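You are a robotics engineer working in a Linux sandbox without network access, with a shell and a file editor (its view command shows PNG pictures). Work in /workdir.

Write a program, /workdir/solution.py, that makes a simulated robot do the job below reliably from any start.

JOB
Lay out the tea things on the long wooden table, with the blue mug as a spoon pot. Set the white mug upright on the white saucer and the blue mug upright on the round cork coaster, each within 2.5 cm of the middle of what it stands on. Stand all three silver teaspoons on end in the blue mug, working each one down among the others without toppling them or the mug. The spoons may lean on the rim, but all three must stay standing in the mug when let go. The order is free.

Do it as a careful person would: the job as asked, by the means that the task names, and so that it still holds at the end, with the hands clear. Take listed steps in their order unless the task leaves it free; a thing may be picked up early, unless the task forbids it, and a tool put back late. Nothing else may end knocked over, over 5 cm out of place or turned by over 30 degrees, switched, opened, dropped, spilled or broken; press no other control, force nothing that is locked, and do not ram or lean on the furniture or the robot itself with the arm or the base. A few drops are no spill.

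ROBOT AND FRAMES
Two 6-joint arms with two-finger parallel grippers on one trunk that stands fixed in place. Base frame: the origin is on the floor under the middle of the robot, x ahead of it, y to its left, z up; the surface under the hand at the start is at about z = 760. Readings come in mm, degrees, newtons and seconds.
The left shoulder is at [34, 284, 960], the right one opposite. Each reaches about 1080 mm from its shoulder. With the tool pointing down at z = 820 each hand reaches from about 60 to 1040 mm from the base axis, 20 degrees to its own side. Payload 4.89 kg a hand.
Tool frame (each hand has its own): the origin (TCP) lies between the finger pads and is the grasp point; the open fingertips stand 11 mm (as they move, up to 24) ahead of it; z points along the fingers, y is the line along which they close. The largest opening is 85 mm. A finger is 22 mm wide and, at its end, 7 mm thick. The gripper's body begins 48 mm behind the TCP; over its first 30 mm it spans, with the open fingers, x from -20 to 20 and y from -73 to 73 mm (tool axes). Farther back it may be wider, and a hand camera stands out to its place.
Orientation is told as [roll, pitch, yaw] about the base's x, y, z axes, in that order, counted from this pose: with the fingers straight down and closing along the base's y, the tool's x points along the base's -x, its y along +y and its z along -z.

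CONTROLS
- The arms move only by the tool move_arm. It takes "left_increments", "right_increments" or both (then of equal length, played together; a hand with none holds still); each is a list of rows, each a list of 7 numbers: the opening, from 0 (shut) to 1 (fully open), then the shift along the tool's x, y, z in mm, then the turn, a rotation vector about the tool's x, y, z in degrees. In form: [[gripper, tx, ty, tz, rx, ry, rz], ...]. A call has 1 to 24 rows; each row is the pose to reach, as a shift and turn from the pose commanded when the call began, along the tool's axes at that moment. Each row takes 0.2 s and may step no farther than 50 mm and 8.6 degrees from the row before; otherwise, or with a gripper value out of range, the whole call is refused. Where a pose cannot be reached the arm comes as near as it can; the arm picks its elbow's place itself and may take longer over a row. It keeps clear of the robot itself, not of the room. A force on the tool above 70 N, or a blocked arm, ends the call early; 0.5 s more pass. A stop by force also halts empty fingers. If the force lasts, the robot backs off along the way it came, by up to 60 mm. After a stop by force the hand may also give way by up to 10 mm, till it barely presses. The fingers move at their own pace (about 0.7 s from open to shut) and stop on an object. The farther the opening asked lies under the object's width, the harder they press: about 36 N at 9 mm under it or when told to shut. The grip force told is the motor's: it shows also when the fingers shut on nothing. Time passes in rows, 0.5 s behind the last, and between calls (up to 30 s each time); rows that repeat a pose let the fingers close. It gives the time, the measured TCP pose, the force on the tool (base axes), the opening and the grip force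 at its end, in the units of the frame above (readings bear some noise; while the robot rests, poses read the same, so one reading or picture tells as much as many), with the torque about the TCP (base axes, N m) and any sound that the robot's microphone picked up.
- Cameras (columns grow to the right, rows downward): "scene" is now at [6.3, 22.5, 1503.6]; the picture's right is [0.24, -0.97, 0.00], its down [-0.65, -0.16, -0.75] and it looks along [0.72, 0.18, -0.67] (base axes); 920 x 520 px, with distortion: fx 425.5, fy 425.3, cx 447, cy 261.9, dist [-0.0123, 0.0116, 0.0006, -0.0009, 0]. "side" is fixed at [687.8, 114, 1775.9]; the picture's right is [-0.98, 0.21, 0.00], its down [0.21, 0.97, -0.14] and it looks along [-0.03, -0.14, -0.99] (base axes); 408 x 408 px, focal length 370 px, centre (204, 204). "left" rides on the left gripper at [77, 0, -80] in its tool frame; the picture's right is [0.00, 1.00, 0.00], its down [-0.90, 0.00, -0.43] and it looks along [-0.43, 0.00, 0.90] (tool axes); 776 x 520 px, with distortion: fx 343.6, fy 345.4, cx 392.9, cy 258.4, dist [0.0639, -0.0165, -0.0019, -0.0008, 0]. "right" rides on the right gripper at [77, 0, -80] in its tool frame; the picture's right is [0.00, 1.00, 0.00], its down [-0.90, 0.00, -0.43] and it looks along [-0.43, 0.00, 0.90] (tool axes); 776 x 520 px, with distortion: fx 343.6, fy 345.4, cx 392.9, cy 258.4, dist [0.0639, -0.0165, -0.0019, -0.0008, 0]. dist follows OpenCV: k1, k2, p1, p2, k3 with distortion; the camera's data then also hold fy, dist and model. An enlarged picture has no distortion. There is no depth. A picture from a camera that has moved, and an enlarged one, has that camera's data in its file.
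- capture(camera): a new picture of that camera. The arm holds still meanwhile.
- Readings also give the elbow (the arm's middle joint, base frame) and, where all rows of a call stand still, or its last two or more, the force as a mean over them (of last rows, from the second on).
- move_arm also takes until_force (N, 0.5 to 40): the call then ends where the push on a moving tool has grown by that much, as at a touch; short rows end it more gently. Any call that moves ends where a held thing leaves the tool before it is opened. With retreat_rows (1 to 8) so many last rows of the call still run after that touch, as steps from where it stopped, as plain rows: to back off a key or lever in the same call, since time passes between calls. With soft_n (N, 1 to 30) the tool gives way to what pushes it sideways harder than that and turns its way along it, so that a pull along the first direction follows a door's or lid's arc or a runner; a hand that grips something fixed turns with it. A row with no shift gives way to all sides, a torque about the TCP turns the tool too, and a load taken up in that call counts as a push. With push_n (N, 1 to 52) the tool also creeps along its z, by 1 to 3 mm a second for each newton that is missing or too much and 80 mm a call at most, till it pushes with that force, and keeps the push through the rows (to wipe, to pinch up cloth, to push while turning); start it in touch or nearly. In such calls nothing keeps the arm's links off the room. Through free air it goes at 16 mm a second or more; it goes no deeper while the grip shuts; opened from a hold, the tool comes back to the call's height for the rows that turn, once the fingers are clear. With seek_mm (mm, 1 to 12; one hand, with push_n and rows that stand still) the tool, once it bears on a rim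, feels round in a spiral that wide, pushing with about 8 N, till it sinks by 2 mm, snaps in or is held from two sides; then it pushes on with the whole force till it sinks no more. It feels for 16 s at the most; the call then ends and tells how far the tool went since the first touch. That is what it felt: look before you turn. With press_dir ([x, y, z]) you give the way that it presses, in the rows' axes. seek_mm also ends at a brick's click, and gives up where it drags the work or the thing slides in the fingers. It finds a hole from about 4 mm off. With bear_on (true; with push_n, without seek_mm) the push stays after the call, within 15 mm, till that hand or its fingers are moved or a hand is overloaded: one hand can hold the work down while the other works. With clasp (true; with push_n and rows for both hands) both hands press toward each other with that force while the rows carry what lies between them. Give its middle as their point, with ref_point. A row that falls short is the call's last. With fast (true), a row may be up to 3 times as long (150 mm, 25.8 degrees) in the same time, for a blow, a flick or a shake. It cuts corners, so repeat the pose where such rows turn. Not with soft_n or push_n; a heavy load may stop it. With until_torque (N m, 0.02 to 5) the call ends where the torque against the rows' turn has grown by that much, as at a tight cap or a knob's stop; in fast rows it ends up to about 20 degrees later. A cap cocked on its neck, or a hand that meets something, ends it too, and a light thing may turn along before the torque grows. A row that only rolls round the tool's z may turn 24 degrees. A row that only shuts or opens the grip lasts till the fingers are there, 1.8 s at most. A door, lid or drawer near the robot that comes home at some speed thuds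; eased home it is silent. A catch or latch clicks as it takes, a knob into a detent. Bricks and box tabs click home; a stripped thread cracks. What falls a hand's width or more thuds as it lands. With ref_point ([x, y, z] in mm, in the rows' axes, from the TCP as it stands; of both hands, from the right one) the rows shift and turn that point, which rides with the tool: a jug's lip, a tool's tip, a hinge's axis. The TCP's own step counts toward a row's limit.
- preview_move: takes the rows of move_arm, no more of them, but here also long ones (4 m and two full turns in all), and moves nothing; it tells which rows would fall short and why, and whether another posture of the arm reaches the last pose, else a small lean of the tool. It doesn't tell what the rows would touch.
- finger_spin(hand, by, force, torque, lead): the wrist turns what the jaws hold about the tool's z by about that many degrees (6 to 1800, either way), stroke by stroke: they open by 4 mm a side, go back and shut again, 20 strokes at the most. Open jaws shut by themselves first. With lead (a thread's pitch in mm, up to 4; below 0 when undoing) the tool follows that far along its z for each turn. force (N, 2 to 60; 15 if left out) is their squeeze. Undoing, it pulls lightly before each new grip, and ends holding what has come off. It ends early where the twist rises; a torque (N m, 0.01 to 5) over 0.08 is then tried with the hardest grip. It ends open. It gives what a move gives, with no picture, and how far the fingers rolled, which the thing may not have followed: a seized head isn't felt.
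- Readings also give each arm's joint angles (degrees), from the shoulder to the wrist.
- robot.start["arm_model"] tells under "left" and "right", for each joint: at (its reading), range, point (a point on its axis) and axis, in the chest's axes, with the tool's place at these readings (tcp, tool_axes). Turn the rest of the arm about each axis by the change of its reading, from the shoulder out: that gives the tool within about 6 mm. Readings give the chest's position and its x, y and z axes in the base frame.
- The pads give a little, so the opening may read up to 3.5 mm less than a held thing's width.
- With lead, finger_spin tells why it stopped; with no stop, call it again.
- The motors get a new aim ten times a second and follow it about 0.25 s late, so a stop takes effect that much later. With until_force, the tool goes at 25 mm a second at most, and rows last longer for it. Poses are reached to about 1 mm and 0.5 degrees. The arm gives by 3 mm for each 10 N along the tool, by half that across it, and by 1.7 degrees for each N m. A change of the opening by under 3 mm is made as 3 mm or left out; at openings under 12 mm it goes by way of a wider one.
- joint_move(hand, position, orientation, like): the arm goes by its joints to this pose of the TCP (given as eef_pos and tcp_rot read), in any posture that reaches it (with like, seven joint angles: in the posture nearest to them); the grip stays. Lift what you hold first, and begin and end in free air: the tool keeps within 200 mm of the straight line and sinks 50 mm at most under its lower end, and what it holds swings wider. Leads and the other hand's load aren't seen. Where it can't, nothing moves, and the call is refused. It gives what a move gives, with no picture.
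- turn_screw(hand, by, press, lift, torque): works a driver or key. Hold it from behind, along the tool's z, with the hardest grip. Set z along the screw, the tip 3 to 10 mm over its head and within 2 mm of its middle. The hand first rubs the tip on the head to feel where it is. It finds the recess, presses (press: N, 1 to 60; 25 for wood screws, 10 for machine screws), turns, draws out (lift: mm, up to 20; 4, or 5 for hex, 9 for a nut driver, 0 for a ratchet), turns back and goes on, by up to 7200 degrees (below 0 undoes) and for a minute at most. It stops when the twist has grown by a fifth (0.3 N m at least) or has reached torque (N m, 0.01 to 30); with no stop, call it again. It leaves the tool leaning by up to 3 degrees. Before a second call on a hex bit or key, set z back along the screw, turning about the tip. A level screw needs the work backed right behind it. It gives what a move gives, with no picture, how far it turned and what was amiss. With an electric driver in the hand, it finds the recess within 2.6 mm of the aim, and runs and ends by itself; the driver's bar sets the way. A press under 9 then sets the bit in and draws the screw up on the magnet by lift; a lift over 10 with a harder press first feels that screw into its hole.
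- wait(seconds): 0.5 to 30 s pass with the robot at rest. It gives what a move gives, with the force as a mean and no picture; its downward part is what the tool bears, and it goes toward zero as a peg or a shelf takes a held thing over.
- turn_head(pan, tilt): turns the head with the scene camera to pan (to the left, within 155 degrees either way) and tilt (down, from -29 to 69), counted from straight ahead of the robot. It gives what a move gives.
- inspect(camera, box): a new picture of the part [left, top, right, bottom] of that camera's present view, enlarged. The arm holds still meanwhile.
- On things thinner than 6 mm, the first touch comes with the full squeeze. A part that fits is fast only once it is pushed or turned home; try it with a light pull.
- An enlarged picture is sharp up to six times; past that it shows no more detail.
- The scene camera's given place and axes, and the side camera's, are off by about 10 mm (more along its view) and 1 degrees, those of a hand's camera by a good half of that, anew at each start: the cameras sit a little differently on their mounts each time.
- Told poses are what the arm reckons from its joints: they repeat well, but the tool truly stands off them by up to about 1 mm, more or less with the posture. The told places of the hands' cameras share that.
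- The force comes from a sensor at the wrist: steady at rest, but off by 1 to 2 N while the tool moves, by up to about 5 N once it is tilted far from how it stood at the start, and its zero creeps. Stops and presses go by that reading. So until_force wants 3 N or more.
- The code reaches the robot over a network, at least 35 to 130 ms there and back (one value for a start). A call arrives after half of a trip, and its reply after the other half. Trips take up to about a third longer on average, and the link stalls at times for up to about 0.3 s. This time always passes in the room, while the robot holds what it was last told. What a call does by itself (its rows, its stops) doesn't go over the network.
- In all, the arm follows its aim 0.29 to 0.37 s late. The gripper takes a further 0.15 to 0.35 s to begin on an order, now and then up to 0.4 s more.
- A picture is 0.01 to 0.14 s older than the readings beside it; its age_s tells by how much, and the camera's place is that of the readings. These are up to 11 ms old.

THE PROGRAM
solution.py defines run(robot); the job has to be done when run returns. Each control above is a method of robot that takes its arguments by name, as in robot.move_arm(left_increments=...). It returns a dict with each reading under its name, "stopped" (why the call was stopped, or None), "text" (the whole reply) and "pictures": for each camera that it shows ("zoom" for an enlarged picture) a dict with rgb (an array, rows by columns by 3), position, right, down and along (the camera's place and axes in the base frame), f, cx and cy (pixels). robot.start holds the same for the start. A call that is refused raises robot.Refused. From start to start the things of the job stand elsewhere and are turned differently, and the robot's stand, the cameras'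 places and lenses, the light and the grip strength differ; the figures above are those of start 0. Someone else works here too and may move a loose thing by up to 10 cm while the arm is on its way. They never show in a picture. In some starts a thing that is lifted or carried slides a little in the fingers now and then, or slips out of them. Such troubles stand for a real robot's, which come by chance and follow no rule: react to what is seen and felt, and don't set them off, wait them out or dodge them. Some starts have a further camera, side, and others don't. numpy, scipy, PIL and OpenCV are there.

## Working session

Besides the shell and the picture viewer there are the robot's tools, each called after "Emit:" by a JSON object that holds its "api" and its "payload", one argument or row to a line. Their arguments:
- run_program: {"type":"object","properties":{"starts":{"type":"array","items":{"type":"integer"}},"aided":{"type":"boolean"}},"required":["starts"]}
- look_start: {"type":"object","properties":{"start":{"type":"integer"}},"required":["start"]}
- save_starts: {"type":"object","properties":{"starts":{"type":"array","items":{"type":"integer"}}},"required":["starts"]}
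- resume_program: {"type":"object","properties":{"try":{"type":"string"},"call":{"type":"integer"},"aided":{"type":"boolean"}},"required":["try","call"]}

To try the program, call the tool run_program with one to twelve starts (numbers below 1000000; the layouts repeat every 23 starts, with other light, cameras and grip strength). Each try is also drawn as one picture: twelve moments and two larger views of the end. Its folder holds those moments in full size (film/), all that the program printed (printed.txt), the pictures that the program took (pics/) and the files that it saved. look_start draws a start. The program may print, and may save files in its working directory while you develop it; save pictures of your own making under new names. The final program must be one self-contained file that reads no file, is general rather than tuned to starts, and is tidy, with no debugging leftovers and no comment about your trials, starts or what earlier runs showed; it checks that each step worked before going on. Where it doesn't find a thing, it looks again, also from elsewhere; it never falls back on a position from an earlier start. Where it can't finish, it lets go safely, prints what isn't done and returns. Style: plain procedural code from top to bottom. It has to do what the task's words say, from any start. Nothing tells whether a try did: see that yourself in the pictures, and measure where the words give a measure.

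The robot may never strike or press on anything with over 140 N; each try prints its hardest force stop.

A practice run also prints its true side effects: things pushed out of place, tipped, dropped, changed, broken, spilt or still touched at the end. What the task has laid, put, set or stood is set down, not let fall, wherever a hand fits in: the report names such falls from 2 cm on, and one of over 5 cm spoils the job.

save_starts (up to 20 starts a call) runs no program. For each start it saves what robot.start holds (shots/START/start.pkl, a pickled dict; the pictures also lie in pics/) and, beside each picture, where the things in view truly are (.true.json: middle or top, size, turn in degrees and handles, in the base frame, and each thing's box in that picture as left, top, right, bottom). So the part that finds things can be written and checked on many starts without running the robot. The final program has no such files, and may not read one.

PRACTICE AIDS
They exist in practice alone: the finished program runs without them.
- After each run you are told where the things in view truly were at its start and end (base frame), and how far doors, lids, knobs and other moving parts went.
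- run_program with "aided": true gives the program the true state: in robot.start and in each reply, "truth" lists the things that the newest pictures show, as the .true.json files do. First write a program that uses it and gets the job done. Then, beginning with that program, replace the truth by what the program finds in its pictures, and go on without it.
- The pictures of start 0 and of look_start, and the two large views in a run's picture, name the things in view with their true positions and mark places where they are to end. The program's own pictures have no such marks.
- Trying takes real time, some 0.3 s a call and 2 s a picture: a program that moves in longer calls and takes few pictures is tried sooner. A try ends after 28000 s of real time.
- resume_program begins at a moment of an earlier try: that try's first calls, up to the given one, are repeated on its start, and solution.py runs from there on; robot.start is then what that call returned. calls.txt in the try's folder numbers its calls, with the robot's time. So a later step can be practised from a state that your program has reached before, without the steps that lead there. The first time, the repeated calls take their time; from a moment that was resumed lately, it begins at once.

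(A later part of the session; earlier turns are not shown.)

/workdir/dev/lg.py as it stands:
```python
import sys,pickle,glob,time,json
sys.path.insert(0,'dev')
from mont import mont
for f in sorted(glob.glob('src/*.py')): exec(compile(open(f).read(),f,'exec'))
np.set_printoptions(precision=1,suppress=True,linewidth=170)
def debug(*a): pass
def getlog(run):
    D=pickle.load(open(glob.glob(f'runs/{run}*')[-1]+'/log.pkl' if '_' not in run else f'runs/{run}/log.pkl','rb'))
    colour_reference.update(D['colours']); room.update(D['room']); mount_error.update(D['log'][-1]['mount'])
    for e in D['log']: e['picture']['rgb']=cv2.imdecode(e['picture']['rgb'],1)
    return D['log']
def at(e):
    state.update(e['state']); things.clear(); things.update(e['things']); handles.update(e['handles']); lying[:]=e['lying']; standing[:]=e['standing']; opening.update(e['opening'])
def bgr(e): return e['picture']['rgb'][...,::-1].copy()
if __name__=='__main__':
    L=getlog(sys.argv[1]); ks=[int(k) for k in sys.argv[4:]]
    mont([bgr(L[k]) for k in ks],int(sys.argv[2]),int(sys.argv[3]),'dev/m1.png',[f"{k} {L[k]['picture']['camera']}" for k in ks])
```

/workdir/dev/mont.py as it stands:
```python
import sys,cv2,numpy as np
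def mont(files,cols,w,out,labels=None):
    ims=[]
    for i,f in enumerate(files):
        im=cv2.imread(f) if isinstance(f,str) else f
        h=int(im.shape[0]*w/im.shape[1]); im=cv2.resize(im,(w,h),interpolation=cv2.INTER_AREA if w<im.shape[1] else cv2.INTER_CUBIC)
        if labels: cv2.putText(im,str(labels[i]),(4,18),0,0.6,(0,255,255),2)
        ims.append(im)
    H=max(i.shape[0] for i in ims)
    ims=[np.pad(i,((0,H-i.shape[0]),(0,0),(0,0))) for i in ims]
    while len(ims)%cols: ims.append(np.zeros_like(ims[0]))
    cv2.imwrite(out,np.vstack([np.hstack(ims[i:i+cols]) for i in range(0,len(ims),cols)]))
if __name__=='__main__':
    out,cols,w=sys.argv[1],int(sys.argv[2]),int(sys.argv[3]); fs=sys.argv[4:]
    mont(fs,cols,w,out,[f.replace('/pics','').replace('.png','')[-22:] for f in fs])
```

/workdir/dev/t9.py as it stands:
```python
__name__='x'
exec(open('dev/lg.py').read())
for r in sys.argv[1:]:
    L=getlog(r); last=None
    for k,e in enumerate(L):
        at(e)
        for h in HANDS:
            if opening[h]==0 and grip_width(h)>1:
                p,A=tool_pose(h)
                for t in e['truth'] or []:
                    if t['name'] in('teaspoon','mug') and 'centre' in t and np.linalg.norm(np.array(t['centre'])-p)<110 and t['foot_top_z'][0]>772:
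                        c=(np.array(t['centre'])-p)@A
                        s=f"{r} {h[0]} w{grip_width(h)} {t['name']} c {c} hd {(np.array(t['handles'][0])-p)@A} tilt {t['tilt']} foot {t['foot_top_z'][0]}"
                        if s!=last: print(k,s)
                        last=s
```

Emit:
{"api": "run_program", "payload": {
  "starts": [1,8,18,22,9,10],
  "aided": true
}}

```text
start 1: the program ran to its end; ended at 429 s after 202 calls; force stops 0; side effects: none; picture: runs/012_start1/film.png
truly, at the start (base frame, mm): mug middle [505.0, -104.0, 807.0], turned -120.0 degrees; saucer top [700.0, -265.0, 766.0], turned -90.0 degrees; mug middle [891.0, -264.0, 807.0], turned 110.0 degrees; coaster top [883.0, -52.0, 766.0], turned 20.0 degrees; teaspoon middle [881.0, 101.0, 767.0], turned -6.0 degrees; mug top [897.0, -281.0, 767.0], turned 110.0 degrees; teaspoon middle [662.0, -1.0, 767.0], turned -81.0 degrees; teaspoon middle [741.0, 239.0, 767.0], turned -92.0 degrees; lid middle [540.0, -390.0, 970.0], turned -80.0 degrees; water bottle middle [540.0, -390.0, 866.0], turned -80.0 degrees; tumbler middle [540.0, -260.0, 806.0], turned -90.0 degrees; kettle lid middle [810.0, -446.0, 975.0], turned to -0.0 degrees (shut 0.0, open 82.0); grey remote plus key middle [590.0, 183.0, 783.0], slid to -0.0 (shut 0.0, open 1.0); grey remote minus key middle [570.0, 182.0, 783.0], slid to -0.0 (shut 0.0, open 1.0); grey remote mode key middle [590.0, 201.0, 783.0], slid to -0.0 (shut 0.0, open 1.0); grey remote light key middle [551.0, 181.0, 783.0], slid to -0.0 (shut 0.0, open 1.0)
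truly, at the end (base frame, mm): mug middle [696.0, -283.0, 814.0], turned -109.0 degrees; saucer top [700.0, -265.0, 766.0], turned -90.0 degrees; mug middle [879.0, -32.0, 813.0], turned 97.0 degrees; coaster top [883.0, -52.0, 766.0], turned 20.0 degrees; teaspoon middle [892.0, -34.0, 834.0], turned -152.0 degrees; mug top [881.0, -49.0, 773.0], turned 97.0 degrees; teaspoon middle [891.0, -72.0, 839.0], turned 113.0 degrees; teaspoon middle [898.0, -72.0, 840.0], turned 125.0 degrees; lid middle [540.0, -390.0, 970.0], turned -80.0 degrees; water bottle middle [540.0, -390.0, 866.0], turned -80.0 degrees; room thermometer middle [306.0, 300.0, 802.0], turned -90.0 degrees; tumbler middle [540.0, -260.0, 806.0], turned -90.0 degrees; kettle base plug middle [580.0, -668.0, 930.0], turned 180.0 degrees
truly, parts that move: kettle lid turns from 0 (shut) to 82 (open) degrees: -0 at the start, -0 to -0 on the way, -0 at the end; grey remote plus key slides from 0 (shut) to 1 (open) mm: -0 at the start, -0 to -0 on the way, -0 at the end; grey remote minus key slides from 0 (shut) to 1 (open) mm: -0 at the start, -0 to -0 on the way, -0 at the end; grey remote mode key slides from 0 (shut) to 1 (open) mm: -0 at the start, -0 to -0 on the way, -0 at the end; grey remote light key slides from 0 (shut) to 1 (open) mm: -0 at the start, -0 to -0 on the way, -0 at the end; kettle switch turns from 0 (shut) to 14 (open) degrees: 0 at the start, 0 to 0 on the way, 0 at the end; grey remote turbo key slides from 0 (shut) to 1 (open) mm: -0 at the start, -0 to -0 on the way, -0 at the end; grey remote timer key slides from 0 (shut) to 1 (open) mm: -0 at the start, -0 to -0 on the way, -0 at the end
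The tea things are laid out.

start 8: the program ran to its end; ended at 794 s after 389 calls; force stops 0; side effects: none; picture: runs/012_start8/film.png
truly, at the start (base frame, mm): mug middle [706.0, 117.0, 807.0], turned 60.0 degrees; saucer top [550.0, 265.0, 766.0], turned 90.0 degrees; mug middle [353.0, 255.0, 807.0], turned -70.0 degrees; coaster top [347.0, 31.0, 766.0], turned 68.0 degrees; teaspoon middle [358.0, -140.0, 767.0], turned -166.0 degrees; mug top [347.0, 272.0, 767.0], turned -70.0 degrees; teaspoon middle [599.0, -25.0, 767.0], turned 162.0 degrees; teaspoon middle [489.0, -257.0, 767.0], turned -28.0 degrees; lid middle [710.0, 390.0, 970.0], turned 100.0 degrees; kettle lid middle [439.0, 445.0, 975.0], turned to -0.0 degrees (shut 0.0, open 82.0); water bottle middle [710.0, 390.0, 866.0], turned 100.0 degrees; kettle base plug middle [670.0, 668.0, 930.0], turned 0.0 degrees; kettle middle [440.0, 473.0, 874.0], turned 90.0 degrees; kettle switch middle [537.0, 497.0, 798.0], turned to 0.0 degrees (shut 0.0, open 14.0); grey remote plus key middle [660.0, -183.0, 783.0], slid to -0.0 (shut 0.0, open 1.0); grey remote mode key middle [661.0, -201.0, 783.0], slid to -0.0 (shut 0.0, open 1.0)
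truly, at the end (base frame, mm): mug middle [560.0, 275.0, 814.0], turned 56.0 degrees; saucer top [550.0, 265.0, 766.0], turned 90.0 degrees; mug middle [362.0, 24.0, 813.0], turned -10.0 degrees; coaster top [347.0, 31.0, 766.0], turned 68.0 degrees; teaspoon middle [327.0, 9.0, 839.0], turned 40.0 degrees; mug top [345.0, 28.0, 773.0], turned -10.0 degrees; teaspoon middle [325.0, 15.0, 838.0], turned 30.0 degrees; teaspoon middle [334.0, 14.0, 837.0], turned 50.0 degrees; kettle lid middle [439.0, 445.0, 975.0], turned to -0.0 degrees (shut 0.0, open 82.0); kettle middle [440.0, 473.0, 874.0], turned 90.0 degrees; lid middle [710.0, 390.0, 970.0], turned 100.0 degrees; kettle base middle [440.0, 442.0, 771.0], turned 90.0 degrees
truly, parts that move: kettle lid turns from 0 (shut) to 82 (open) degrees: -0 at the start, -0 to -0 on the way, -0 at the end; kettle switch turns from 0 (shut) to 14 (open) degrees: 0 at the start, 0 to 0 on the way, 0 at the end; grey remote plus key slides from 0 (shut) to 1 (open) mm: -0 at the start, -0 to -0 on the way, -0 at the end; grey remote mode key slides from 0 (shut) to 1 (open) mm: -0 at the start, -0 to -0 on the way, -0 at the end; grey remote power key slides from 0 (shut) to 1 (open) mm: -0 at the start, -0 to -0 on the way, -0 at the end; grey remote minus key slides from 0 (shut) to 1 (open) mm: -0 at the start, -0 to -0 on the way, -0 at the end; grey remote swing key slides from 0 (shut) to 1 (open) mm: -0 at the start, -0 to -0 on the way, -0 at the end; grey remote fan key slides from 0 (shut) to 1 (open) mm: -0 at the start, -0 to -0 on the way, -0 at the end
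The tea things are laid out.

start 18: the program ran to its end; ended at 557 s after 270 calls; force stops 0; side effects: none; picture: runs/012_start18/film.png
truly, at the start (base frame, mm): mug middle [509.0, 0.0, 807.0], turned -120.0 degrees; saucer top [700.0, -165.0, 766.0], turned -90.0 degrees; mug middle [874.0, -168.0, 807.0], turned 110.0 degrees; coaster top [695.0, 191.0, 766.0], turned -178.0 degrees; teaspoon middle [880.0, 329.0, 767.0], turned -86.0 degrees; mug top [880.0, -185.0, 767.0], turned 110.0 degrees; teaspoon middle [637.0, 17.0, 767.0], turned -56.0 degrees; teaspoon middle [685.0, 337.0, 767.0], turned 89.0 degrees; lid middle [540.0, -290.0, 970.0], turned -80.0 degrees; water bottle middle [540.0, -290.0, 866.0], turned -80.0 degrees; grey remote power key middle [589.0, 318.0, 783.0], slid to -0.0 (shut 0.0, open 1.0); grey remote mode key middle [590.0, 301.0, 783.0], slid to -0.0 (shut 0.0, open 1.0); grey remote plus key middle [590.0, 283.0, 783.0], slid to -0.0 (shut 0.0, open 1.0); grey remote fan key middle [569.0, 317.0, 783.0], slid to -0.0 (shut 0.0, open 1.0); grey remote swing key middle [570.0, 300.0, 783.0], slid to -0.0 (shut 0.0, open 1.0); grey remote minus key middle [570.0, 282.0, 783.0], slid to -0.0 (shut 0.0, open 1.0)
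truly, at the end (base frame, mm): mug middle [696.0, -180.0, 814.0], turned -106.0 degrees; saucer top [700.0, -165.0, 766.0], turned -90.0 degrees; mug middle [693.0, 181.0, 813.0], turned -143.0 degrees; coaster top [695.0, 191.0, 766.0], turned -178.0 degrees; teaspoon middle [727.0, 193.0, 836.0], turned -148.0 degrees; mug top [707.0, 192.0, 773.0], turned -143.0 degrees; teaspoon middle [735.0, 188.0, 841.0], turned 173.0 degrees; teaspoon middle [721.0, 205.0, 835.0], turned -166.0 degrees; air conditioner switch rocker middle [350.0, -565.0, 1103.0], turned to 7.0 degrees (shut -7.0, open 7.0); lid middle [540.0, -290.0, 970.0], turned -80.0 degrees; water bottle middle [540.0, -290.0, 866.0], turned -80.0 degrees; kettle base plug middle [580.0, -568.0, 930.0], turned 180.0 degrees; room thermometer middle [306.0, 400.0, 802.0], turned -90.0 degrees; grey remote timer key middle [550.0, 316.0, 783.0], slid to -0.0 (shut 0.0, open 1.0); grey remote turbo key middle [551.0, 299.0, 783.0], slid to -0.0 (shut 0.0, open 1.0); grey remote light key middle [552.0, 281.0, 783.0], slid to -0.0 (shut 0.0, open 1.0)
truly, parts that move: grey remote power key slides from 0 (shut) to 1 (open) mm: -0 at the start, -0 to -0 on the way, -0 at the end; grey remote mode key slides from 0 (shut) to 1 (open) mm: -0 at the start, -0 to -0 on the way, -0 at the end; grey remote plus key slides from 0 (shut) to 1 (open) mm: -0 at the start, -0 to -0 on the way, -0 at the end; grey remote fan key slides from 0 (shut) to 1 (open) mm: -0 at the start, -0 to -0 on the way, -0 at the end; grey remote swing key slides from 0 (shut) to 1 (open) mm: -0 at the start, -0 to -0 on the way, -0 at the end; grey remote minus key slides from 0 (shut) to 1 (open) mm: -0 at the start, -0 to -0 on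 the way, -0 at the end; kettle lid turns from 0 (shut) to 82 (open) degrees: -0 at the start, -0 to -0 on the way, -0 at the end; kettle switch turns from 0 (shut) to 14 (open) degrees: 0 at the start, 0 to 0 on the way, 0 at the end
The tea things are laid out.

start 22: the program ran to its end; ended at 422 s after 202 calls; force stops 0; side effects: none; picture: runs/012_start22/film.png
truly, at the start (base frame, mm): mug middle [572.0, -55.0, 807.0], turned -120.0 degrees; saucer top [750.0, -215.0, 766.0], turned -90.0 degrees; mug middle [918.0, -210.0, 807.0], turned 110.0 degrees; coaster top [950.0, 38.0, 766.0], turned -20.0 degrees; teaspoon middle [940.0, 222.0, 767.0], turned -90.0 degrees; mug top [924.0, -227.0, 767.0], turned 110.0 degrees; teaspoon middle [630.0, 60.0, 767.0], turned -4.0 degrees; teaspoon middle [794.0, 244.0, 767.0], turned -178.0 degrees; lid middle [590.0, -340.0, 970.0], turned -80.0 degrees; water bottle middle [590.0, -340.0, 866.0], turned -80.0 degrees; grey remote power key middle [639.0, 268.0, 783.0], slid to -0.0 (shut 0.0, open 1.0); grey remote mode key middle [640.0, 251.0, 783.0], slid to -0.0 (shut 0.0, open 1.0); grey remote fan key middle [619.0, 267.0, 783.0], slid to -0.0 (shut 0.0, open 1.0); grey remote swing key middle [620.0, 250.0, 783.0], slid to -0.0 (shut 0.0, open 1.0); grey remote plus key middle [640.0, 233.0, 783.0], slid to -0.0 (shut 0.0, open 1.0); grey remote minus key middle [620.0, 232.0, 783.0], slid to -0.0 (shut 0.0, open 1.0)
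truly, at the end (base frame, mm): mug middle [742.0, -229.0, 814.0], turned -116.0 degrees; saucer top [750.0, -215.0, 766.0], turned -90.0 degrees; mug middle [936.0, 25.0, 813.0], turned -150.0 degrees; coaster top [950.0, 38.0, 766.0], turned -20.0 degrees; teaspoon middle [970.0, 38.0, 836.0], turned -172.0 degrees; mug top [951.0, 34.0, 773.0], turned -150.0 degrees; teaspoon middle [978.0, 23.0, 841.0], turned 150.0 degrees; teaspoon middle [974.0, 30.0, 838.0], turned 171.0 degrees; air conditioner switch rocker middle [400.0, -615.0, 1103.0], turned to 7.0 degrees (shut -7.0, open 7.0); lid middle [590.0, -340.0, 970.0], turned -80.0 degrees; water bottle middle [590.0, -340.0, 866.0], turned -80.0 degrees; room thermometer middle [356.0, 350.0, 802.0], turned -90.0 degrees; kettle base plug middle [630.0, -618.0, 930.0], turned 180.0 degrees
truly, parts that move: grey remote power key slides from 0 (shut) to 1 (open) mm: -0 at the start, -0 to -0 on the way, -0 at the end; grey remote mode key slides from 0 (shut) to 1 (open) mm: -0 at the start, -0 to -0 on the way, -0 at the end; grey remote fan key slides from 0 (shut) to 1 (open) mm: -0 at the start, -0 to -0 on the way, -0 at the end; grey remote swing key slides from 0 (shut) to 1 (open) mm: -0 at the start, -0 to -0 on the way, -0 at the end; grey remote plus key slides from 0 (shut) to 1 (open) mm: -0 at the start, -0 to -0 on the way, -0 at the end; grey remote minus key slides from 0 (shut) to 1 (open) mm: -0 at the start, -0 to -0 on the way, -0 at the end; kettle lid turns from 0 (shut) to 82 (open) degrees: -0 at the start, -0 to -0 on the way, -0 at the end; kettle switch turns from 0 (shut) to 14 (open) degrees: 0 at the start, 0 to 0 on the way, 0 at the end
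The tea things are laid out.

start 9: the program ran to its end; ended at 415 s after 199 calls; force stops 0; side effects: none; picture: runs/012_start9/film.png
truly, at the start (base frame, mm): mug middle [550.0, -65.0, 807.0], turned -120.0 degrees; saucer top [700.0, -215.0, 766.0], turned -90.0 degrees; mug middle [870.0, -160.0, 807.0], turned 110.0 degrees; coaster top [906.0, 53.0, 766.0], turned 134.0 degrees; teaspoon middle [890.0, 222.0, 767.0], turned -90.0 degrees; mug top [876.0, -177.0, 767.0], turned 110.0 degrees; teaspoon middle [692.0, 82.0, 767.0], turned -18.0 degrees; teaspoon middle [804.0, 269.0, 767.0], turned -111.0 degrees; lid middle [540.0, -340.0, 970.0], turned -80.0 degrees; water bottle middle [540.0, -340.0, 866.0], turned -80.0 degrees; tumbler middle [540.0, -210.0, 806.0], turned -90.0 degrees; saucer middle [700.0, -215.0, 770.0], turned -90.0 degrees; kettle lid middle [810.0, -396.0, 975.0], turned to -0.0 degrees (shut 0.0, open 82.0); tea bag middle [750.0, -81.0, 768.0]; triple-a battery middle [613.0, 373.0, 769.0], turned -92.0 degrees; triple-a battery middle [610.0, 398.0, 769.0], turned -86.0 degrees
truly, at the end (base frame, mm): mug middle [693.0, -229.0, 814.0], turned -117.0 degrees; saucer top [700.0, -215.0, 766.0], turned -90.0 degrees; mug middle [913.0, 73.0, 813.0], turned 63.0 degrees; coaster top [906.0, 53.0, 766.0], turned 134.0 degrees; teaspoon middle [927.0, 67.0, 838.0], turned -172.0 degrees; mug top [905.0, 57.0, 773.0], turned 63.0 degrees; teaspoon middle [911.0, 38.0, 835.0], turned 132.0 degrees; teaspoon middle [932.0, 45.0, 841.0], turned 151.0 degrees; lid middle [540.0, -340.0, 970.0], turned -80.0 degrees; water bottle middle [540.0, -340.0, 866.0], turned -80.0 degrees; room thermometer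 middle [306.0, 350.0, 802.0], turned -90.0 degrees; kettle base plug middle [580.0, -618.0, 930.0], turned 180.0 degrees
truly, parts that move: kettle lid turns from 0 (shut) to 82 (open) degrees: -0 at the start, -0 to -0 on the way, -0 at the end; kettle switch turns from 0 (shut) to 14 (open) degrees: 0 at the start, 0 to 0 on the way, 0 at the end; air conditioner switch rocker turns from -7 (shut) to 7 (open) degrees: 7 at the start, 7 to 7 on the way, 7 at the end; grey remote light key slides from 0 (shut) to 1 (open) mm: -0 at the start, -0 to -0 on the way, -0 at the end; grey remote turbo key slides from 0 (shut) to 1 (open) mm: -0 at the start, -0 to -0 on the way, -0 at the end; grey remote minus key slides from 0 (shut) to 1 (open) mm: -0 at the start, -0 to -0 on the way, -0 at the end; grey remote timer key slides from 0 (shut) to 1 (open) mm: -0 at the start, -0 to -0 on the way, -0 at the end; grey remote plus key slides from 0 (shut) to 1 (open) mm: -0 at the start, -0 to -0 on the way, -0 at the end
The tea things are laid out.

start 10: the program ran to its end; ended at 434 s after 209 calls; force stops 0; side effects: none; picture: runs/012_start10/film.png
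truly, at the start (base frame, mm): mug middle [564.0, -103.0, 807.0], turned -120.0 degrees; saucer top [700.0, -265.0, 766.0], turned -90.0 degrees; mug middle [868.0, -262.0, 807.0], turned 110.0 degrees; coaster top [872.0, -111.0, 766.0], turned 155.0 degrees; teaspoon middle [920.0, 165.0, 767.0], turned -93.0 degrees; mug top [874.0, -279.0, 767.0], turned 110.0 degrees; teaspoon middle [580.0, 10.0, 767.0], turned -4.0 degrees; teaspoon middle [820.0, 178.0, 767.0], turned -99.0 degrees; lid middle [540.0, -390.0, 970.0], turned -80.0 degrees; water bottle middle [540.0, -390.0, 866.0], turned -80.0 degrees; grey remote light key middle [551.0, 181.0, 783.0], slid to -0.0 (shut 0.0, open 1.0); grey remote minus key middle [570.0, 182.0, 783.0], slid to -0.0 (shut 0.0, open 1.0); grey remote plus key middle [590.0, 183.0, 783.0], slid to -0.0 (shut 0.0, open 1.0); grey remote turbo key middle [551.0, 199.0, 783.0], slid to -0.0 (shut 0.0, open 1.0); grey remote swing key middle [570.0, 200.0, 783.0], slid to -0.0 (shut 0.0, open 1.0); grey remote mode key middle [589.0, 201.0, 783.0], slid to -0.0 (shut 0.0, open 1.0)
truly, at the end (base frame, mm): mug middle [692.0, -280.0, 814.0], turned -117.0 degrees; saucer top [700.0, -265.0, 766.0], turned -90.0 degrees; mug middle [891.0, -110.0, 813.0], turned 5.0 degrees; coaster top [872.0, -111.0, 766.0], turned 155.0 degrees; teaspoon middle [878.0, -127.0, 834.0], turned 83.0 degrees; mug top [874.0, -112.0, 773.0], turned 5.0 degrees; teaspoon middle [888.0, -134.0, 839.0], turned 114.0 degrees; teaspoon middle [889.0, -128.0, 838.0], turned 134.0 degrees; lid middle [540.0, -390.0, 970.0], turned -80.0 degrees; air conditioner switch rocker middle [350.0, -665.0, 1103.0], turned to 7.0 degrees (shut -7.0, open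 7.0); water bottle middle [540.0, -390.0, 866.0], turned -80.0 degrees; room thermometer middle [306.0, 300.0, 802.0], turned -90.0 degrees; tumbler middle [540.0, -260.0, 806.0], turned -90.0 degrees; kettle base plug middle [580.0, -668.0, 930.0], turned -180.0 degrees
truly, parts that move: grey remote light key slides from 0 (shut) to 1 (open) mm: -0 at the start, -0 to -0 on the way, -0 at the end; grey remote minus key slides from 0 (shut) to 1 (open) mm: -0 at the start, -0 to -0 on the way, -0 at the end; grey remote plus key slides from 0 (shut) to 1 (open) mm: -0 at the start, -0 to -0 on the way, -0 at the end; grey remote turbo key slides from 0 (shut) to 1 (open) mm: -0 at the start, -0 to -0 on the way, -0 at the end; grey remote swing key slides from 0 (shut) to 1 (open) mm: -0 at the start, -0 to -0 on the way, -0 at the end; grey remote mode key slides from 0 (shut) to 1 (open) mm: -0 at the start, -0 to -0 on the way, -0 at the end; kettle lid turns from 0 (shut) to 82 (open) degrees: -0 at the start, -0 to -0 on the way, -0 at the end; kettle switch turns from 0 (shut) to 14 (open) degrees: 0 at the start, 0 to 0 on the way, 0 at the end
The tea things are laid out.
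```

```bash
cd /workdir; for s in 8 18; do echo == $s; grep -v "locate\|\] spoon \|survey\|mugs\|things" runs/012_start$s/debug.txt | cut -c1-170; done
```

```text
== 8
[33 48.0 p14] plan white mug (right 1.70 (12.14 9.64 52.40 23.00) 72.56 [549.7 263.9 766. ])
[38 85.2 p17] SETBACK white mug None
[70 135.6 p31] plan white mug (right 1.69 (11.97 9.57 46.99 20.00) 60.64 [549.7 263.8 766. ])
[78 177.9 p34] pinched 6.50
[84 187.1 p37] set down 1.13 6.50
[89 190.4 p40] plan blue mug (right 2.07 (12.17 9.65 66.44 20.00) -18.76 [347.4  28.4 766. ])
[97 211.7 p42] pinched 5.70
[103 220.9 p45] set down 1.01 5.70
[108 224.4 p48] plan spoon right -1.00 4.55 [  4.5   8.6 993.5  13.6   4.4   6.8  -1.8  28.3  -0.6  10. ]
[114 237.8 p51] hover [ 1.5 -1.4  0. ] 0.30 0.79
[118 246.2 p51] gripped 0.30 8.10
[125 260.1 p54] held 8.10 0.09 [ 3.2  0.3 -0.1]
[125 260.1 p54] replan (4.17 [  4.8   9.2 993.5  13.2  14.6   7.3   0.2  30.    0.2  10.9])
[129 270.5 p54] down 21.19 10.88 8.10 (-1.10 -0.80 0.30)
[132 274.6 p54] down 7.57 10.88 8.10 (-1.40 -0.20 -0.40)
[135 277.5 p54] down 12.36 10.88 8.10 (-1.10 -0.40 -0.80)
[138 280.4 p54] down 16.87 10.88 8.10 (-1.40 -0.90 -1.10)
[141 283.4 p54] down 21.71 10.88 8.10 (-1.40 -1.30 -0.80)
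[149 307.8 p54] SETBACK spoon None
[181 356.7 p68] plan spoon left 1.00 5.09 [   5.3    6.8  993.5   14.4 -136.8    6.8    1.    25.9    2.     9.8]
[186 394.6 p71] hover [-0.1  1.2  0. ] -0.30 0.83
[190 402.9 p71] gripped 0.10 8.40
[197 414.4 p75] held 8.40 0.03 [ 0.7  1.8 -1.1]
[197 414.4 p75] replan (4.66 [   6.1    5.   993.5   15.3 -133.7    7.    -0.6   24.2   -0.1    8.8])
[201 425.7 p75] down -0.16 8.85 8.40 (-1.30 0.60 -2.20)
[210 439.2 p80] stands [ -5.1 -10.6   7. ] [-23.7 -26.1  95.8] 0.15
[210 439.2 p80] plan spoon left 1.00 3.66 [   6.2    5.3    3.4   20.9 -136.5   -6.    -0.    20.9   -0.2    6.5]
[216 454.1 p83] hover [0.2 0.5 0. ] 0.30 0.71
[220 462.3 p83] gripped -0.20 8.40
[227 473.4 p87] held 8.40 0.10 [-0.9  1.8  0.1]
[227 473.4 p87] replan (3.70 [   6.9    5.4    3.8   20.  -136.    -5.9   -0.8   19.7   -1.5    7.5])
[231 484.4 p87] down -0.68 7.50 8.40 (-0.90 0.90 -2.00)
[240 498.6 p92] stands [-2. 10.  7.] [-28.5 -17.1  90.9] 0.20
[240 498.6 p92] stands [-1.7 -3.8  7. ] [-23.2 -25.6  93.8] 0.11
[247 505.5 p97] stands [2.9 1.5 7. ] [-26.8 -18.2  91.9] 0.60
[247 505.5 p97] stands [ -3.2 -10.2   7. ] [-24.5 -25.1  95.3] 0.16
[247 505.5 p97] plan spoon left 1.00 4.28 [   7.2    6.9    3.4   14.  -130.6  -17.     0.1   17.1    2.     9. ]
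[253 525.6 p99] hover [-0.9  0.1  0. ] 0.30 0.91
[257 534.1 p99] gripped 0.10 8.10
[263 541.7 p103] held 8.10 0.09 [-0.8 -0.1  1.7]
[263 541.7 p103] replan (3.97 [   7.     5.9    2.8   14.  -131.4  -17.     0.1   16.6    0.1    7.4])
[267 552.9 p103] down 0.27 7.42 8.10 (-0.90 0.40 -2.10)
[276 566.5 p108] stands [17.7 13.2  7. ] [-19.4 -18.1  85.2] 0.25
[276 566.5 p108] stands [31.  -1.4  7. ] [-15.  -23.9  83.5] 0.08
[283 572.8 p113] stands [8.1 9.2 7. ] [-19.5 -19.   90.2] 0.66
[283 572.8 p113] stands [15.2 14.1  7. ] [-23.4 -16.4  84.8] 0.33
[283 572.8 p113] stands [ -1.7 -15.4   7. ] [-19.2 -29.6  96.2] 0.08
[290 580.8 p118] stands [ 0.7 13.4  7. ] [-20.2 -20.1  90.1] 0.93
[290 580.8 p118] stands [ 8.6 14.   7. ] [-25.  -17.2  86.8] 0.49
[290 580.8 p118] stands [ 9.8 12.6  7. ] [-15.3 -19.1  89.7] 0.23
[328 663.7 p137] stands [20.3 19.7  7. ] [-19.4 -11.2  84.1] 0.21
[328 663.7 p137] stands [2.3 3.2 7. ] [-20.4 -22.3  92.5] 0.14
[328 663.7 p137] stands [-20.8  23.    7. ] [-30.  -15.   90.3] 0.05
[335 676.1 p142] stands [ 2.1 -5.3  7. ] [-28.  -19.6  92.8] 0.46
[335 676.1 p142] stands [ 5.1 11.5  7. ] [-16.3 -21.2  90.3] 0.38
[335 676.1 p142] stands [18.5 -2.2  7. ] [-20.5 -23.4  87.6] 0.05
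[342 686.6 p147] stands [15.2 16.9  7. ] [-22.8 -16.1  84.1] 0.62
[342 686.6 p147] stands [7.7 9.8 7. ] [-15.7 -20.8  90.6] 0.60
[342 686.6 p147] stands [-2.3 -5.7  7. ] [-23.8 -25.4  94.3] 0.10
[380 770.8 p166] stands [ 7.7 10.3  7. ] [-17.8 -19.1  90.4] 0.30
[380 770.8 p166] stands [0.6 5.9 7. ] [-26.7 -18.5  91.4] 0.23
[380 770.8 p166] stands [-16.1  26.5   7. ] [-30.2 -12.9  89. ] 0.06
[387 782.0 p171] stands [ 3.4 23.   7. ] [-18.3 -18.3  86.3] 0.61
[387 782.0 p171] stands [ 0.9 -0.4  7. ] [-27.7 -17.7  92.7] 0.42
[387 782.0 p171] stands [12.9  6.9  7. ] [-15.9 -20.2  90.1] 0.18
[389 793.9 p171] end 1179.55
== 18
[33 47.7 p14] plan white mug (left 1.66 (12.12 9.64 52.38 20.00) -106.53 [ 699.6 -164.4  766. ])
[42 96.6 p17] pinched 6.40
[48 105.7 p20] set down 1.11 6.40
[53 109.0 p23] plan blue mug (right 5.67 (10.61 5.41 37.92 20.00) -139.89 [695.9 191.8 766. ])
[61 130.9 p25] pinched 7.20
[68 142.2 p28] set down 9.03 6.80
[73 145.7 p31] plan spoon right -1.00 5.03 [  4.3   6.2 993.5  12.3  -5.    6.8   3.8  28.2   4.7  10.3]
[79 160.1 p34] hover [-0.6 -0.   0. ] 0.30 0.88
[83 168.7 p34] gripped 0.90 8.40
[90 183.7 p37] held 8.00 0.09 [-1.4  1.7  9.2]
[90 183.7 p37] replan (2.98 [  5.9   7.8 993.5  14.9  -4.9   7.   -0.   25.3  -0.9   5.4])
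[94 194.7 p37] down -0.24 5.39 8.00 (-2.60 -1.40 -1.10)
[103 205.7 p42] stands [12.3  2.2  7. ] [33.5 -4.8 96.3] 0.41
[103 205.7 p42] plan spoon left 1.00 4.10 [ 7.7  5.9  4.3 18.8 -5.1 -6.3  2.2 18.8  2.3  8.5]
[109 220.8 p45] hover [-0.9  1.1  0. ] 0.00 0.67
[113 229.2 p45] gripped -0.40 8.40
[115 230.7 p45] STOP stopped in row 7 (left hand): the held thing left the tool; the commanded pose is now the measured one
[115 233.7 p45] SETBACK spoon stopped in row 7 (left hand): the held thing left the tool; the commanded pose is now the measured one
[155 322.4 p64] stands [ 9.3 -5.   7. ] [33.2 -5.2 95.9] 0.54
[155 322.4 p64] plan spoon left 1.00 4.57 [  6.2   5.5   4.6  13.6 -10.9  -6.   -7.6  18.3  -7.    9.1]
[161 334.6 p67] hover [-0.6  1.9  0. ] 1.00 0.62
[165 343.0 p67] gripped -0.20 8.00
[172 351.9 p71] held 2.80 -0.01 [ 2.2 -0.2  6.3]
[172 351.9 p71] replan (3.61 [  6.8   4.7   4.4  19.  -13.9  -6.3  -2.4  20.   -0.5   6.4])
[176 363.3 p71] down 0.42 6.38 2.80 (2.10 1.50 3.30)
[185 374.2 p76] stands [-12.3  -3.    7. ] [30.1 -4.5 88.6] 0.66
[185 374.2 p76] stands [ -9.2 -13.2   7. ] [29.2  5.5 88.6] 0.54
[185 374.2 p76] plan shift (left 1.18 (83.04 -9.64 0.91 10.33 -16.19) [500.  70. 760.])
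[189 385.8 p78] hover [-1.2 -0.8  0. ] 0.00 0.68
[193 394.3 p78] gripped -0.40 6.00
[201 408.7 p81] laid [0.2 0.8 0. ] 0.68
[201 408.7 p81] plan spoon right 1.00 7.03 [  8.7   5.4   0.6   5.7  22.  -17.4  12.8   9.2  11.1  10.9]
[206 422.7 p84] hover [0.1 0.5 0. ] 0.00 0.87
[210 431.4 p84] gripped 0.90 8.40
[217 441.6 p88] held 8.40 0.10 [-0.2  0.8  4.2]
[217 441.6 p88] replan (7.71 [ 10.4   6.3  -0.3   6.   18.  -19.8  11.6  11.8  10.2  10.3])
[221 453.1 p88] down 0.32 10.29 8.40 (-1.80 -1.90 -1.80)
[230 465.4 p93] stands [-20.9   6.7   7. ] [23.2 16.4 87.2] 0.81
[230 465.4 p93] stands [ -6.6 -13.9   7. ] [31.6 -4.5 90.2] 0.63
[230 465.4 p93] stands [ -7.  -11.6   7. ] [29.1  5.8 89.8] 0.55
[268 547.6 p112] stands [-17.4   3.7   7. ] [24.5 16.3 88. ] 0.84
[268 547.6 p112] stands [-12.8 -13.5   7. ] [27.1  5.5 87.7] 0.69
[268 547.6 p112] stands [  2.6 -12.3   7. ] [32.2 -4.5 93.8] 0.63
[270 556.5 p112] end 813.66
```

View /workdir/runs/012_start8/film.png

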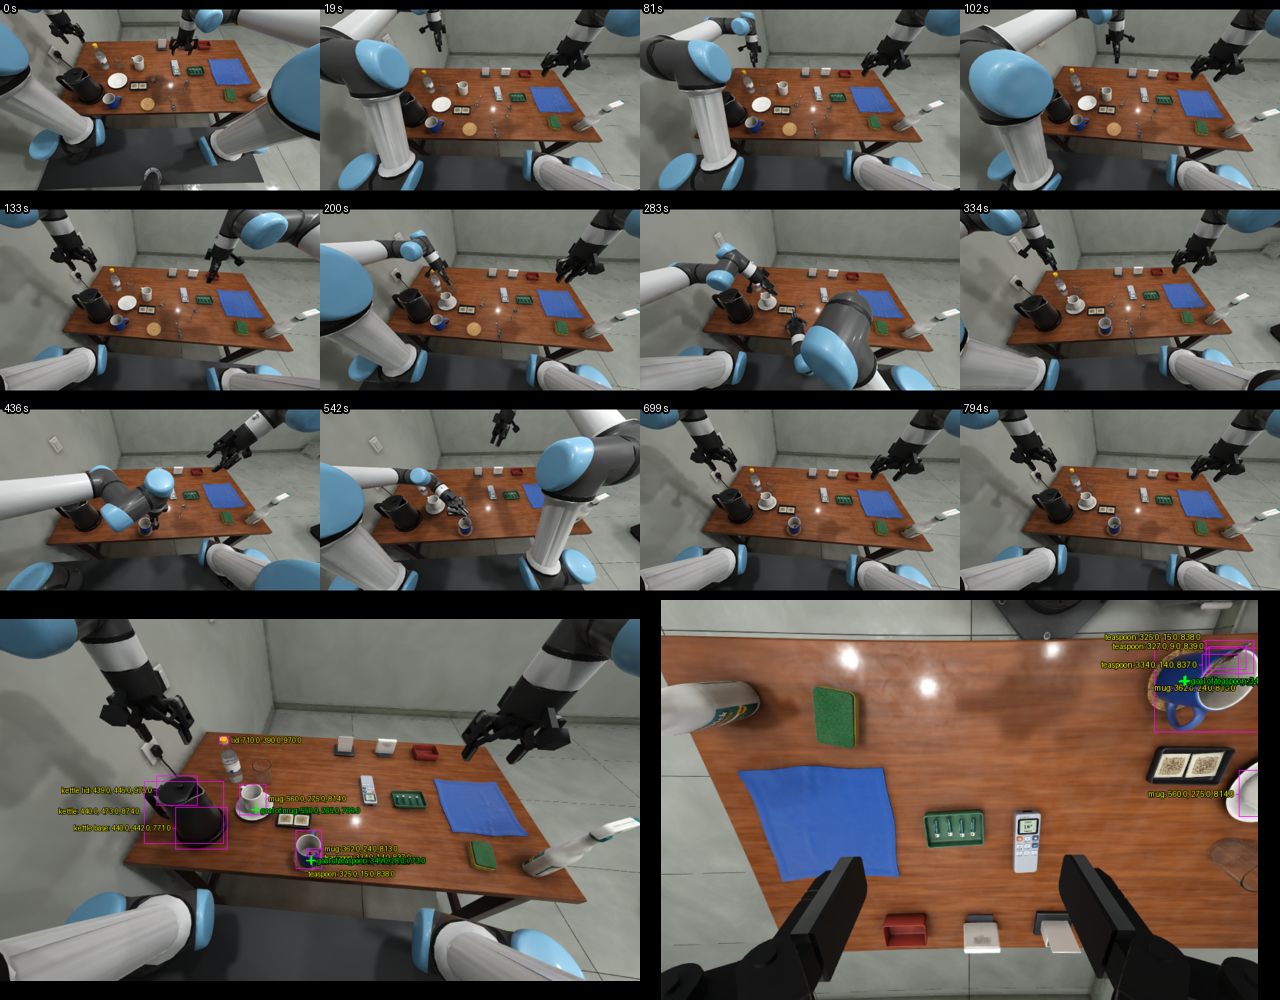

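```bash
cd /workdir && awk '$1>=125 && $1<=149' runs/012_start8/moves.txt | cut -c1-210 | sed 's/stopped in row/row/' | head -14; echo; awk '($1>=59 && $1<=70) || ($1>=113 && $1<=117) || ($1>=164 && $1<=178)' runs/012_start18/moves.txt | cut -c1-190 | sed 's/stopped in row/row/'; python dev/t9.py 012_start18 | cut -c1-150; rm -f dev/m1.png; python dev/lg.py 012_start18 4 480 25 26 27 28 29 30 67 68 69 70 71 72
```

```text
126 262.8 right 5 [358.4, 28.2, 983.9] [1.3, 77.1, -164.3] F [-1.2, -0.8, -0.4] w 8.1 27.8  
127 263.6 right 1 [357.5, 29.2, 983.8] [-1.4, 76.7, -166.4] F [-0.8, -0.5, -0.3] w 8.1 27.3  
128 269.1 right 24 [357.9, 28.6, 912.1] [-1.3, 76.7, -166.4] F [-1.5, -0.5, -0.4] w 8.1 28.1  
129 270.5 right 10 [357.7, 28.7, 903.2] [-1.4, 76.7, -166.4] F [-1.1, -0.8, 0.3] w 8.1 28.1  
130 271.3 right 1 [357.8, 28.7, 908.5] [-1.3, 76.7, -166.4] F [-1.9, -0.5, -0.6] w 8.1 27.7  
131 272.2 right 1 [358.2, 29.0, 908.9] [1.2, 73.8, -164.4] F [-1.6, -0.7, -0.2] w 8.1 28.0  
132 274.6 right 10 [358.4, 29.2, 889.0] [1.2, 73.8, -164.4] F [-1.4, -0.2, -0.4] w 8.1 27.7  
133 275.5 right 1 [358.3, 28.9, 893.1] [1.2, 73.8, -164.5] F [-1.6, -0.4, -0.6] w 8.1 27.8  
134 276.5 right 2 [358.4, 27.7, 894.0] [-6.5, 74.6, -171.3] F [-1.2, -0.6, -0.5] w 8.1 28.4  
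135 277.5 right 5 [358.3, 27.9, 894.0] [-6.4, 74.6, -171.2] F [-1.1, -0.4, -0.8] w 8.1 27.9  
136 278.4 right 1 [358.1, 27.9, 898.4] [-6.4, 74.6, -171.2] F [-1.2, -0.8, -1.0] w 8.1 28.0  
137 279.4 right 2 [358.2, 29.6, 898.4] [14.2, 75.5, -151.9] F [-1.5, -1.0, -0.9] w 8.1 27.6  
138 280.4 right 6 [358.1, 29.6, 898.5] [14.1, 75.5, -152.0] F [-1.4, -0.9, -1.1] w 8.1 27.9  
139 281.3 right 1 [358.1, 29.5, 904.1] [14.0, 75.4, -152.0] F [-1.5, -0.9, -0.9] w 8.1 27.5  

59 126.0 right 1 [841.7, -179.2, 900.0] [-0.2, -17.3, -94.3] F [-0.3, 0.3, 1.1] w 34.0 0.0  
60 129.2 right 13 [842.4, -179.0, 850.8] [-0.2, -17.3, -94.3] F [-0.3, -0.1, 1.4] w 34.0 0.1  
61 130.9 right 2 [842.6, -179.3, 851.5] [0.2, -17.3, -94.5] F [-0.2, -0.6, 3.1] w 7.2 38.6  
62 136.3 right 24 [810.4, 75.0, 878.0] [-0.1, -17.0, -16.7] F [-0.4, -0.1, -3.2] w 6.8 39.3  
63 139.0 right 10 [704.2, 155.6, 879.1] [0.1, -17.5, 18.0] F [-0.2, -0.1, -3.0] w 6.8 38.6  
67 140.5 right 2 [704.2, 155.7, 872.0] [0.0, -17.0, 17.9] F [-0.3, 0.2, -4.0] w 6.8 39.1  
68 142.2 right 13 [704.4, 155.4, 865.7] [0.1, -16.9, 17.9] F [-0.3, 0.3, -3.0] w 6.8 38.8 row 6 (right hand): the force on the tool changed by as much as  
69 143.9 right 2 [704.4, 155.4, 865.7] [0.1, -16.9, 17.9] F [-0.3, 0.4, -0.6] w 30.0 0.1  
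70 145.7 right 6 [703.9, 155.4, 931.1] [0.1, -16.9, 17.9] F [-0.4, -0.3, -0.5] w 30.0 0.1  
113 229.2 left 2 [876.9, 356.4, 784.6] [-0.1, -0.1, 93.8] F [0.6, 0.0, 0.4] w 8.4 39.7  
114 230.7 left 4 [877.7, 356.5, 819.1] [0.0, -0.2, 93.8] F [0.3, -0.1, -0.5] w 8.4 38.2  
115 233.7 left 24 [901.0, 338.8, 846.2] [-17.6, -7.8, 74.7] F [1.0, 0.7, 1.3] w 0.0 31.2 row 7 (left hand): the held thing left the tool; the commanded p 
116 235.3 left 2 [901.1, 338.8, 846.0] [-17.6, -7.8, 74.7] F [1.0, 0.6, 0.9] w 24.0 0.2  
117 237.2 left 6 [901.0, 338.8, 916.6] [-17.5, -7.8, 74.7] F [1.0, 0.7, 0.8] w 24.0 0.1  
164 341.5 left 1 [908.3, 364.7, 784.7] [-0.2, 0.1, 74.6] F [0.4, 0.2, 0.2] w 24.4 0.0  
165 343.0 left 2 [908.3, 364.7, 784.7] [-0.2, 0.1, 74.6] F [0.3, -0.1, 0.3] w 8.0 39.2  
166 344.4 left 4 [908.5, 364.5, 819.5] [-0.1, 0.1, 74.6] F [0.6, 0.0, -0.5] w 2.8 33.3  
167 350.8 left 24 [749.1, 220.6, 994.4] [-10.9, -73.7, 4.5] F [2.4, 1.5, 3.4] w 2.8 32.6  
168 351.9 left 2 [708.4, 185.9, 982.6] [-1.3, -76.0, -9.7] F [2.4, 1.6, 2.9] w 2.8 32.8  
173 354.3 left 2 [709.2, 192.2, 978.5] [-4.7, -74.7, -9.5] F [1.9, 1.7, 3.3] w 2.8 32.9  
174 355.2 left 1 [710.3, 192.3, 978.7] [-4.7, -74.7, -9.5] F [1.8, 1.3, 3.2] w 2.8 33.7  
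175 360.7 left 24 [710.2, 192.6, 907.4] [-4.7, -74.7, -9.5] F [2.0, 1.6, 3.2] w 2.8 33.1  
176 363.3 left 10 [710.4, 192.6, 877.6] [-4.7, -74.7, -9.5] F [2.1, 1.5, 3.3] w 2.8 33.2  
177 364.8 left 2 [710.4, 192.7, 877.5] [-4.2, -75.2, -9.9] F [2.4, 1.9, 3.5] w 16.0 0.1  
178 368.2 left 14 [682.1, 199.3, 970.2] [-4.2, -75.2, -9.9] F [2.4, 2.0, 3.0] w 16.0 0.1  
17 012_start18 l w6.4 mug c [-9.4 52.4 43.5] hd [-34.   99.   35.3] tilt 1 foot 798.0
18 012_start18 l w6.4 mug c [-9.2 51.4 43.5] hd [-34.   99.   35.3] tilt 1 foot 798.0
25 012_start18 r w6.8 mug c [22.9 28.1 46.4] hd [71.  10.1 29.1] tilt 7 foot 773.0
26 012_start18 r w6.8 mug c [22.9 28.1 46.4] hd [70.7 10.1 28.2] tilt 7 foot 773.0
27 012_start18 r w6.8 mug c [22.9 28.1 46.4] hd [71.  10.1 29.1] tilt 7 foot 773.0
34 012_start18 r w8.0 teaspoon c [-27.1   1.1  20.6] hd [-7.   0.  19.2] tilt 82 foot 883.0
67 012_start18 l w2.8 teaspoon c [27.2 -2.8 17.5] hd [ 7.7 -0.  17.2] tilt 100 foot 881.0
84 012_start18 r w8.4 teaspoon c [29.7 -0.6 19. ] hd [10.  -1.1 18.8] tilt 75 foot 881.0
85 012_start18 r w8.4 teaspoon c [29.7 -0.6 19. ] hd [ 9.9 -0.2 19.2] tilt 75 foot 881.0
```

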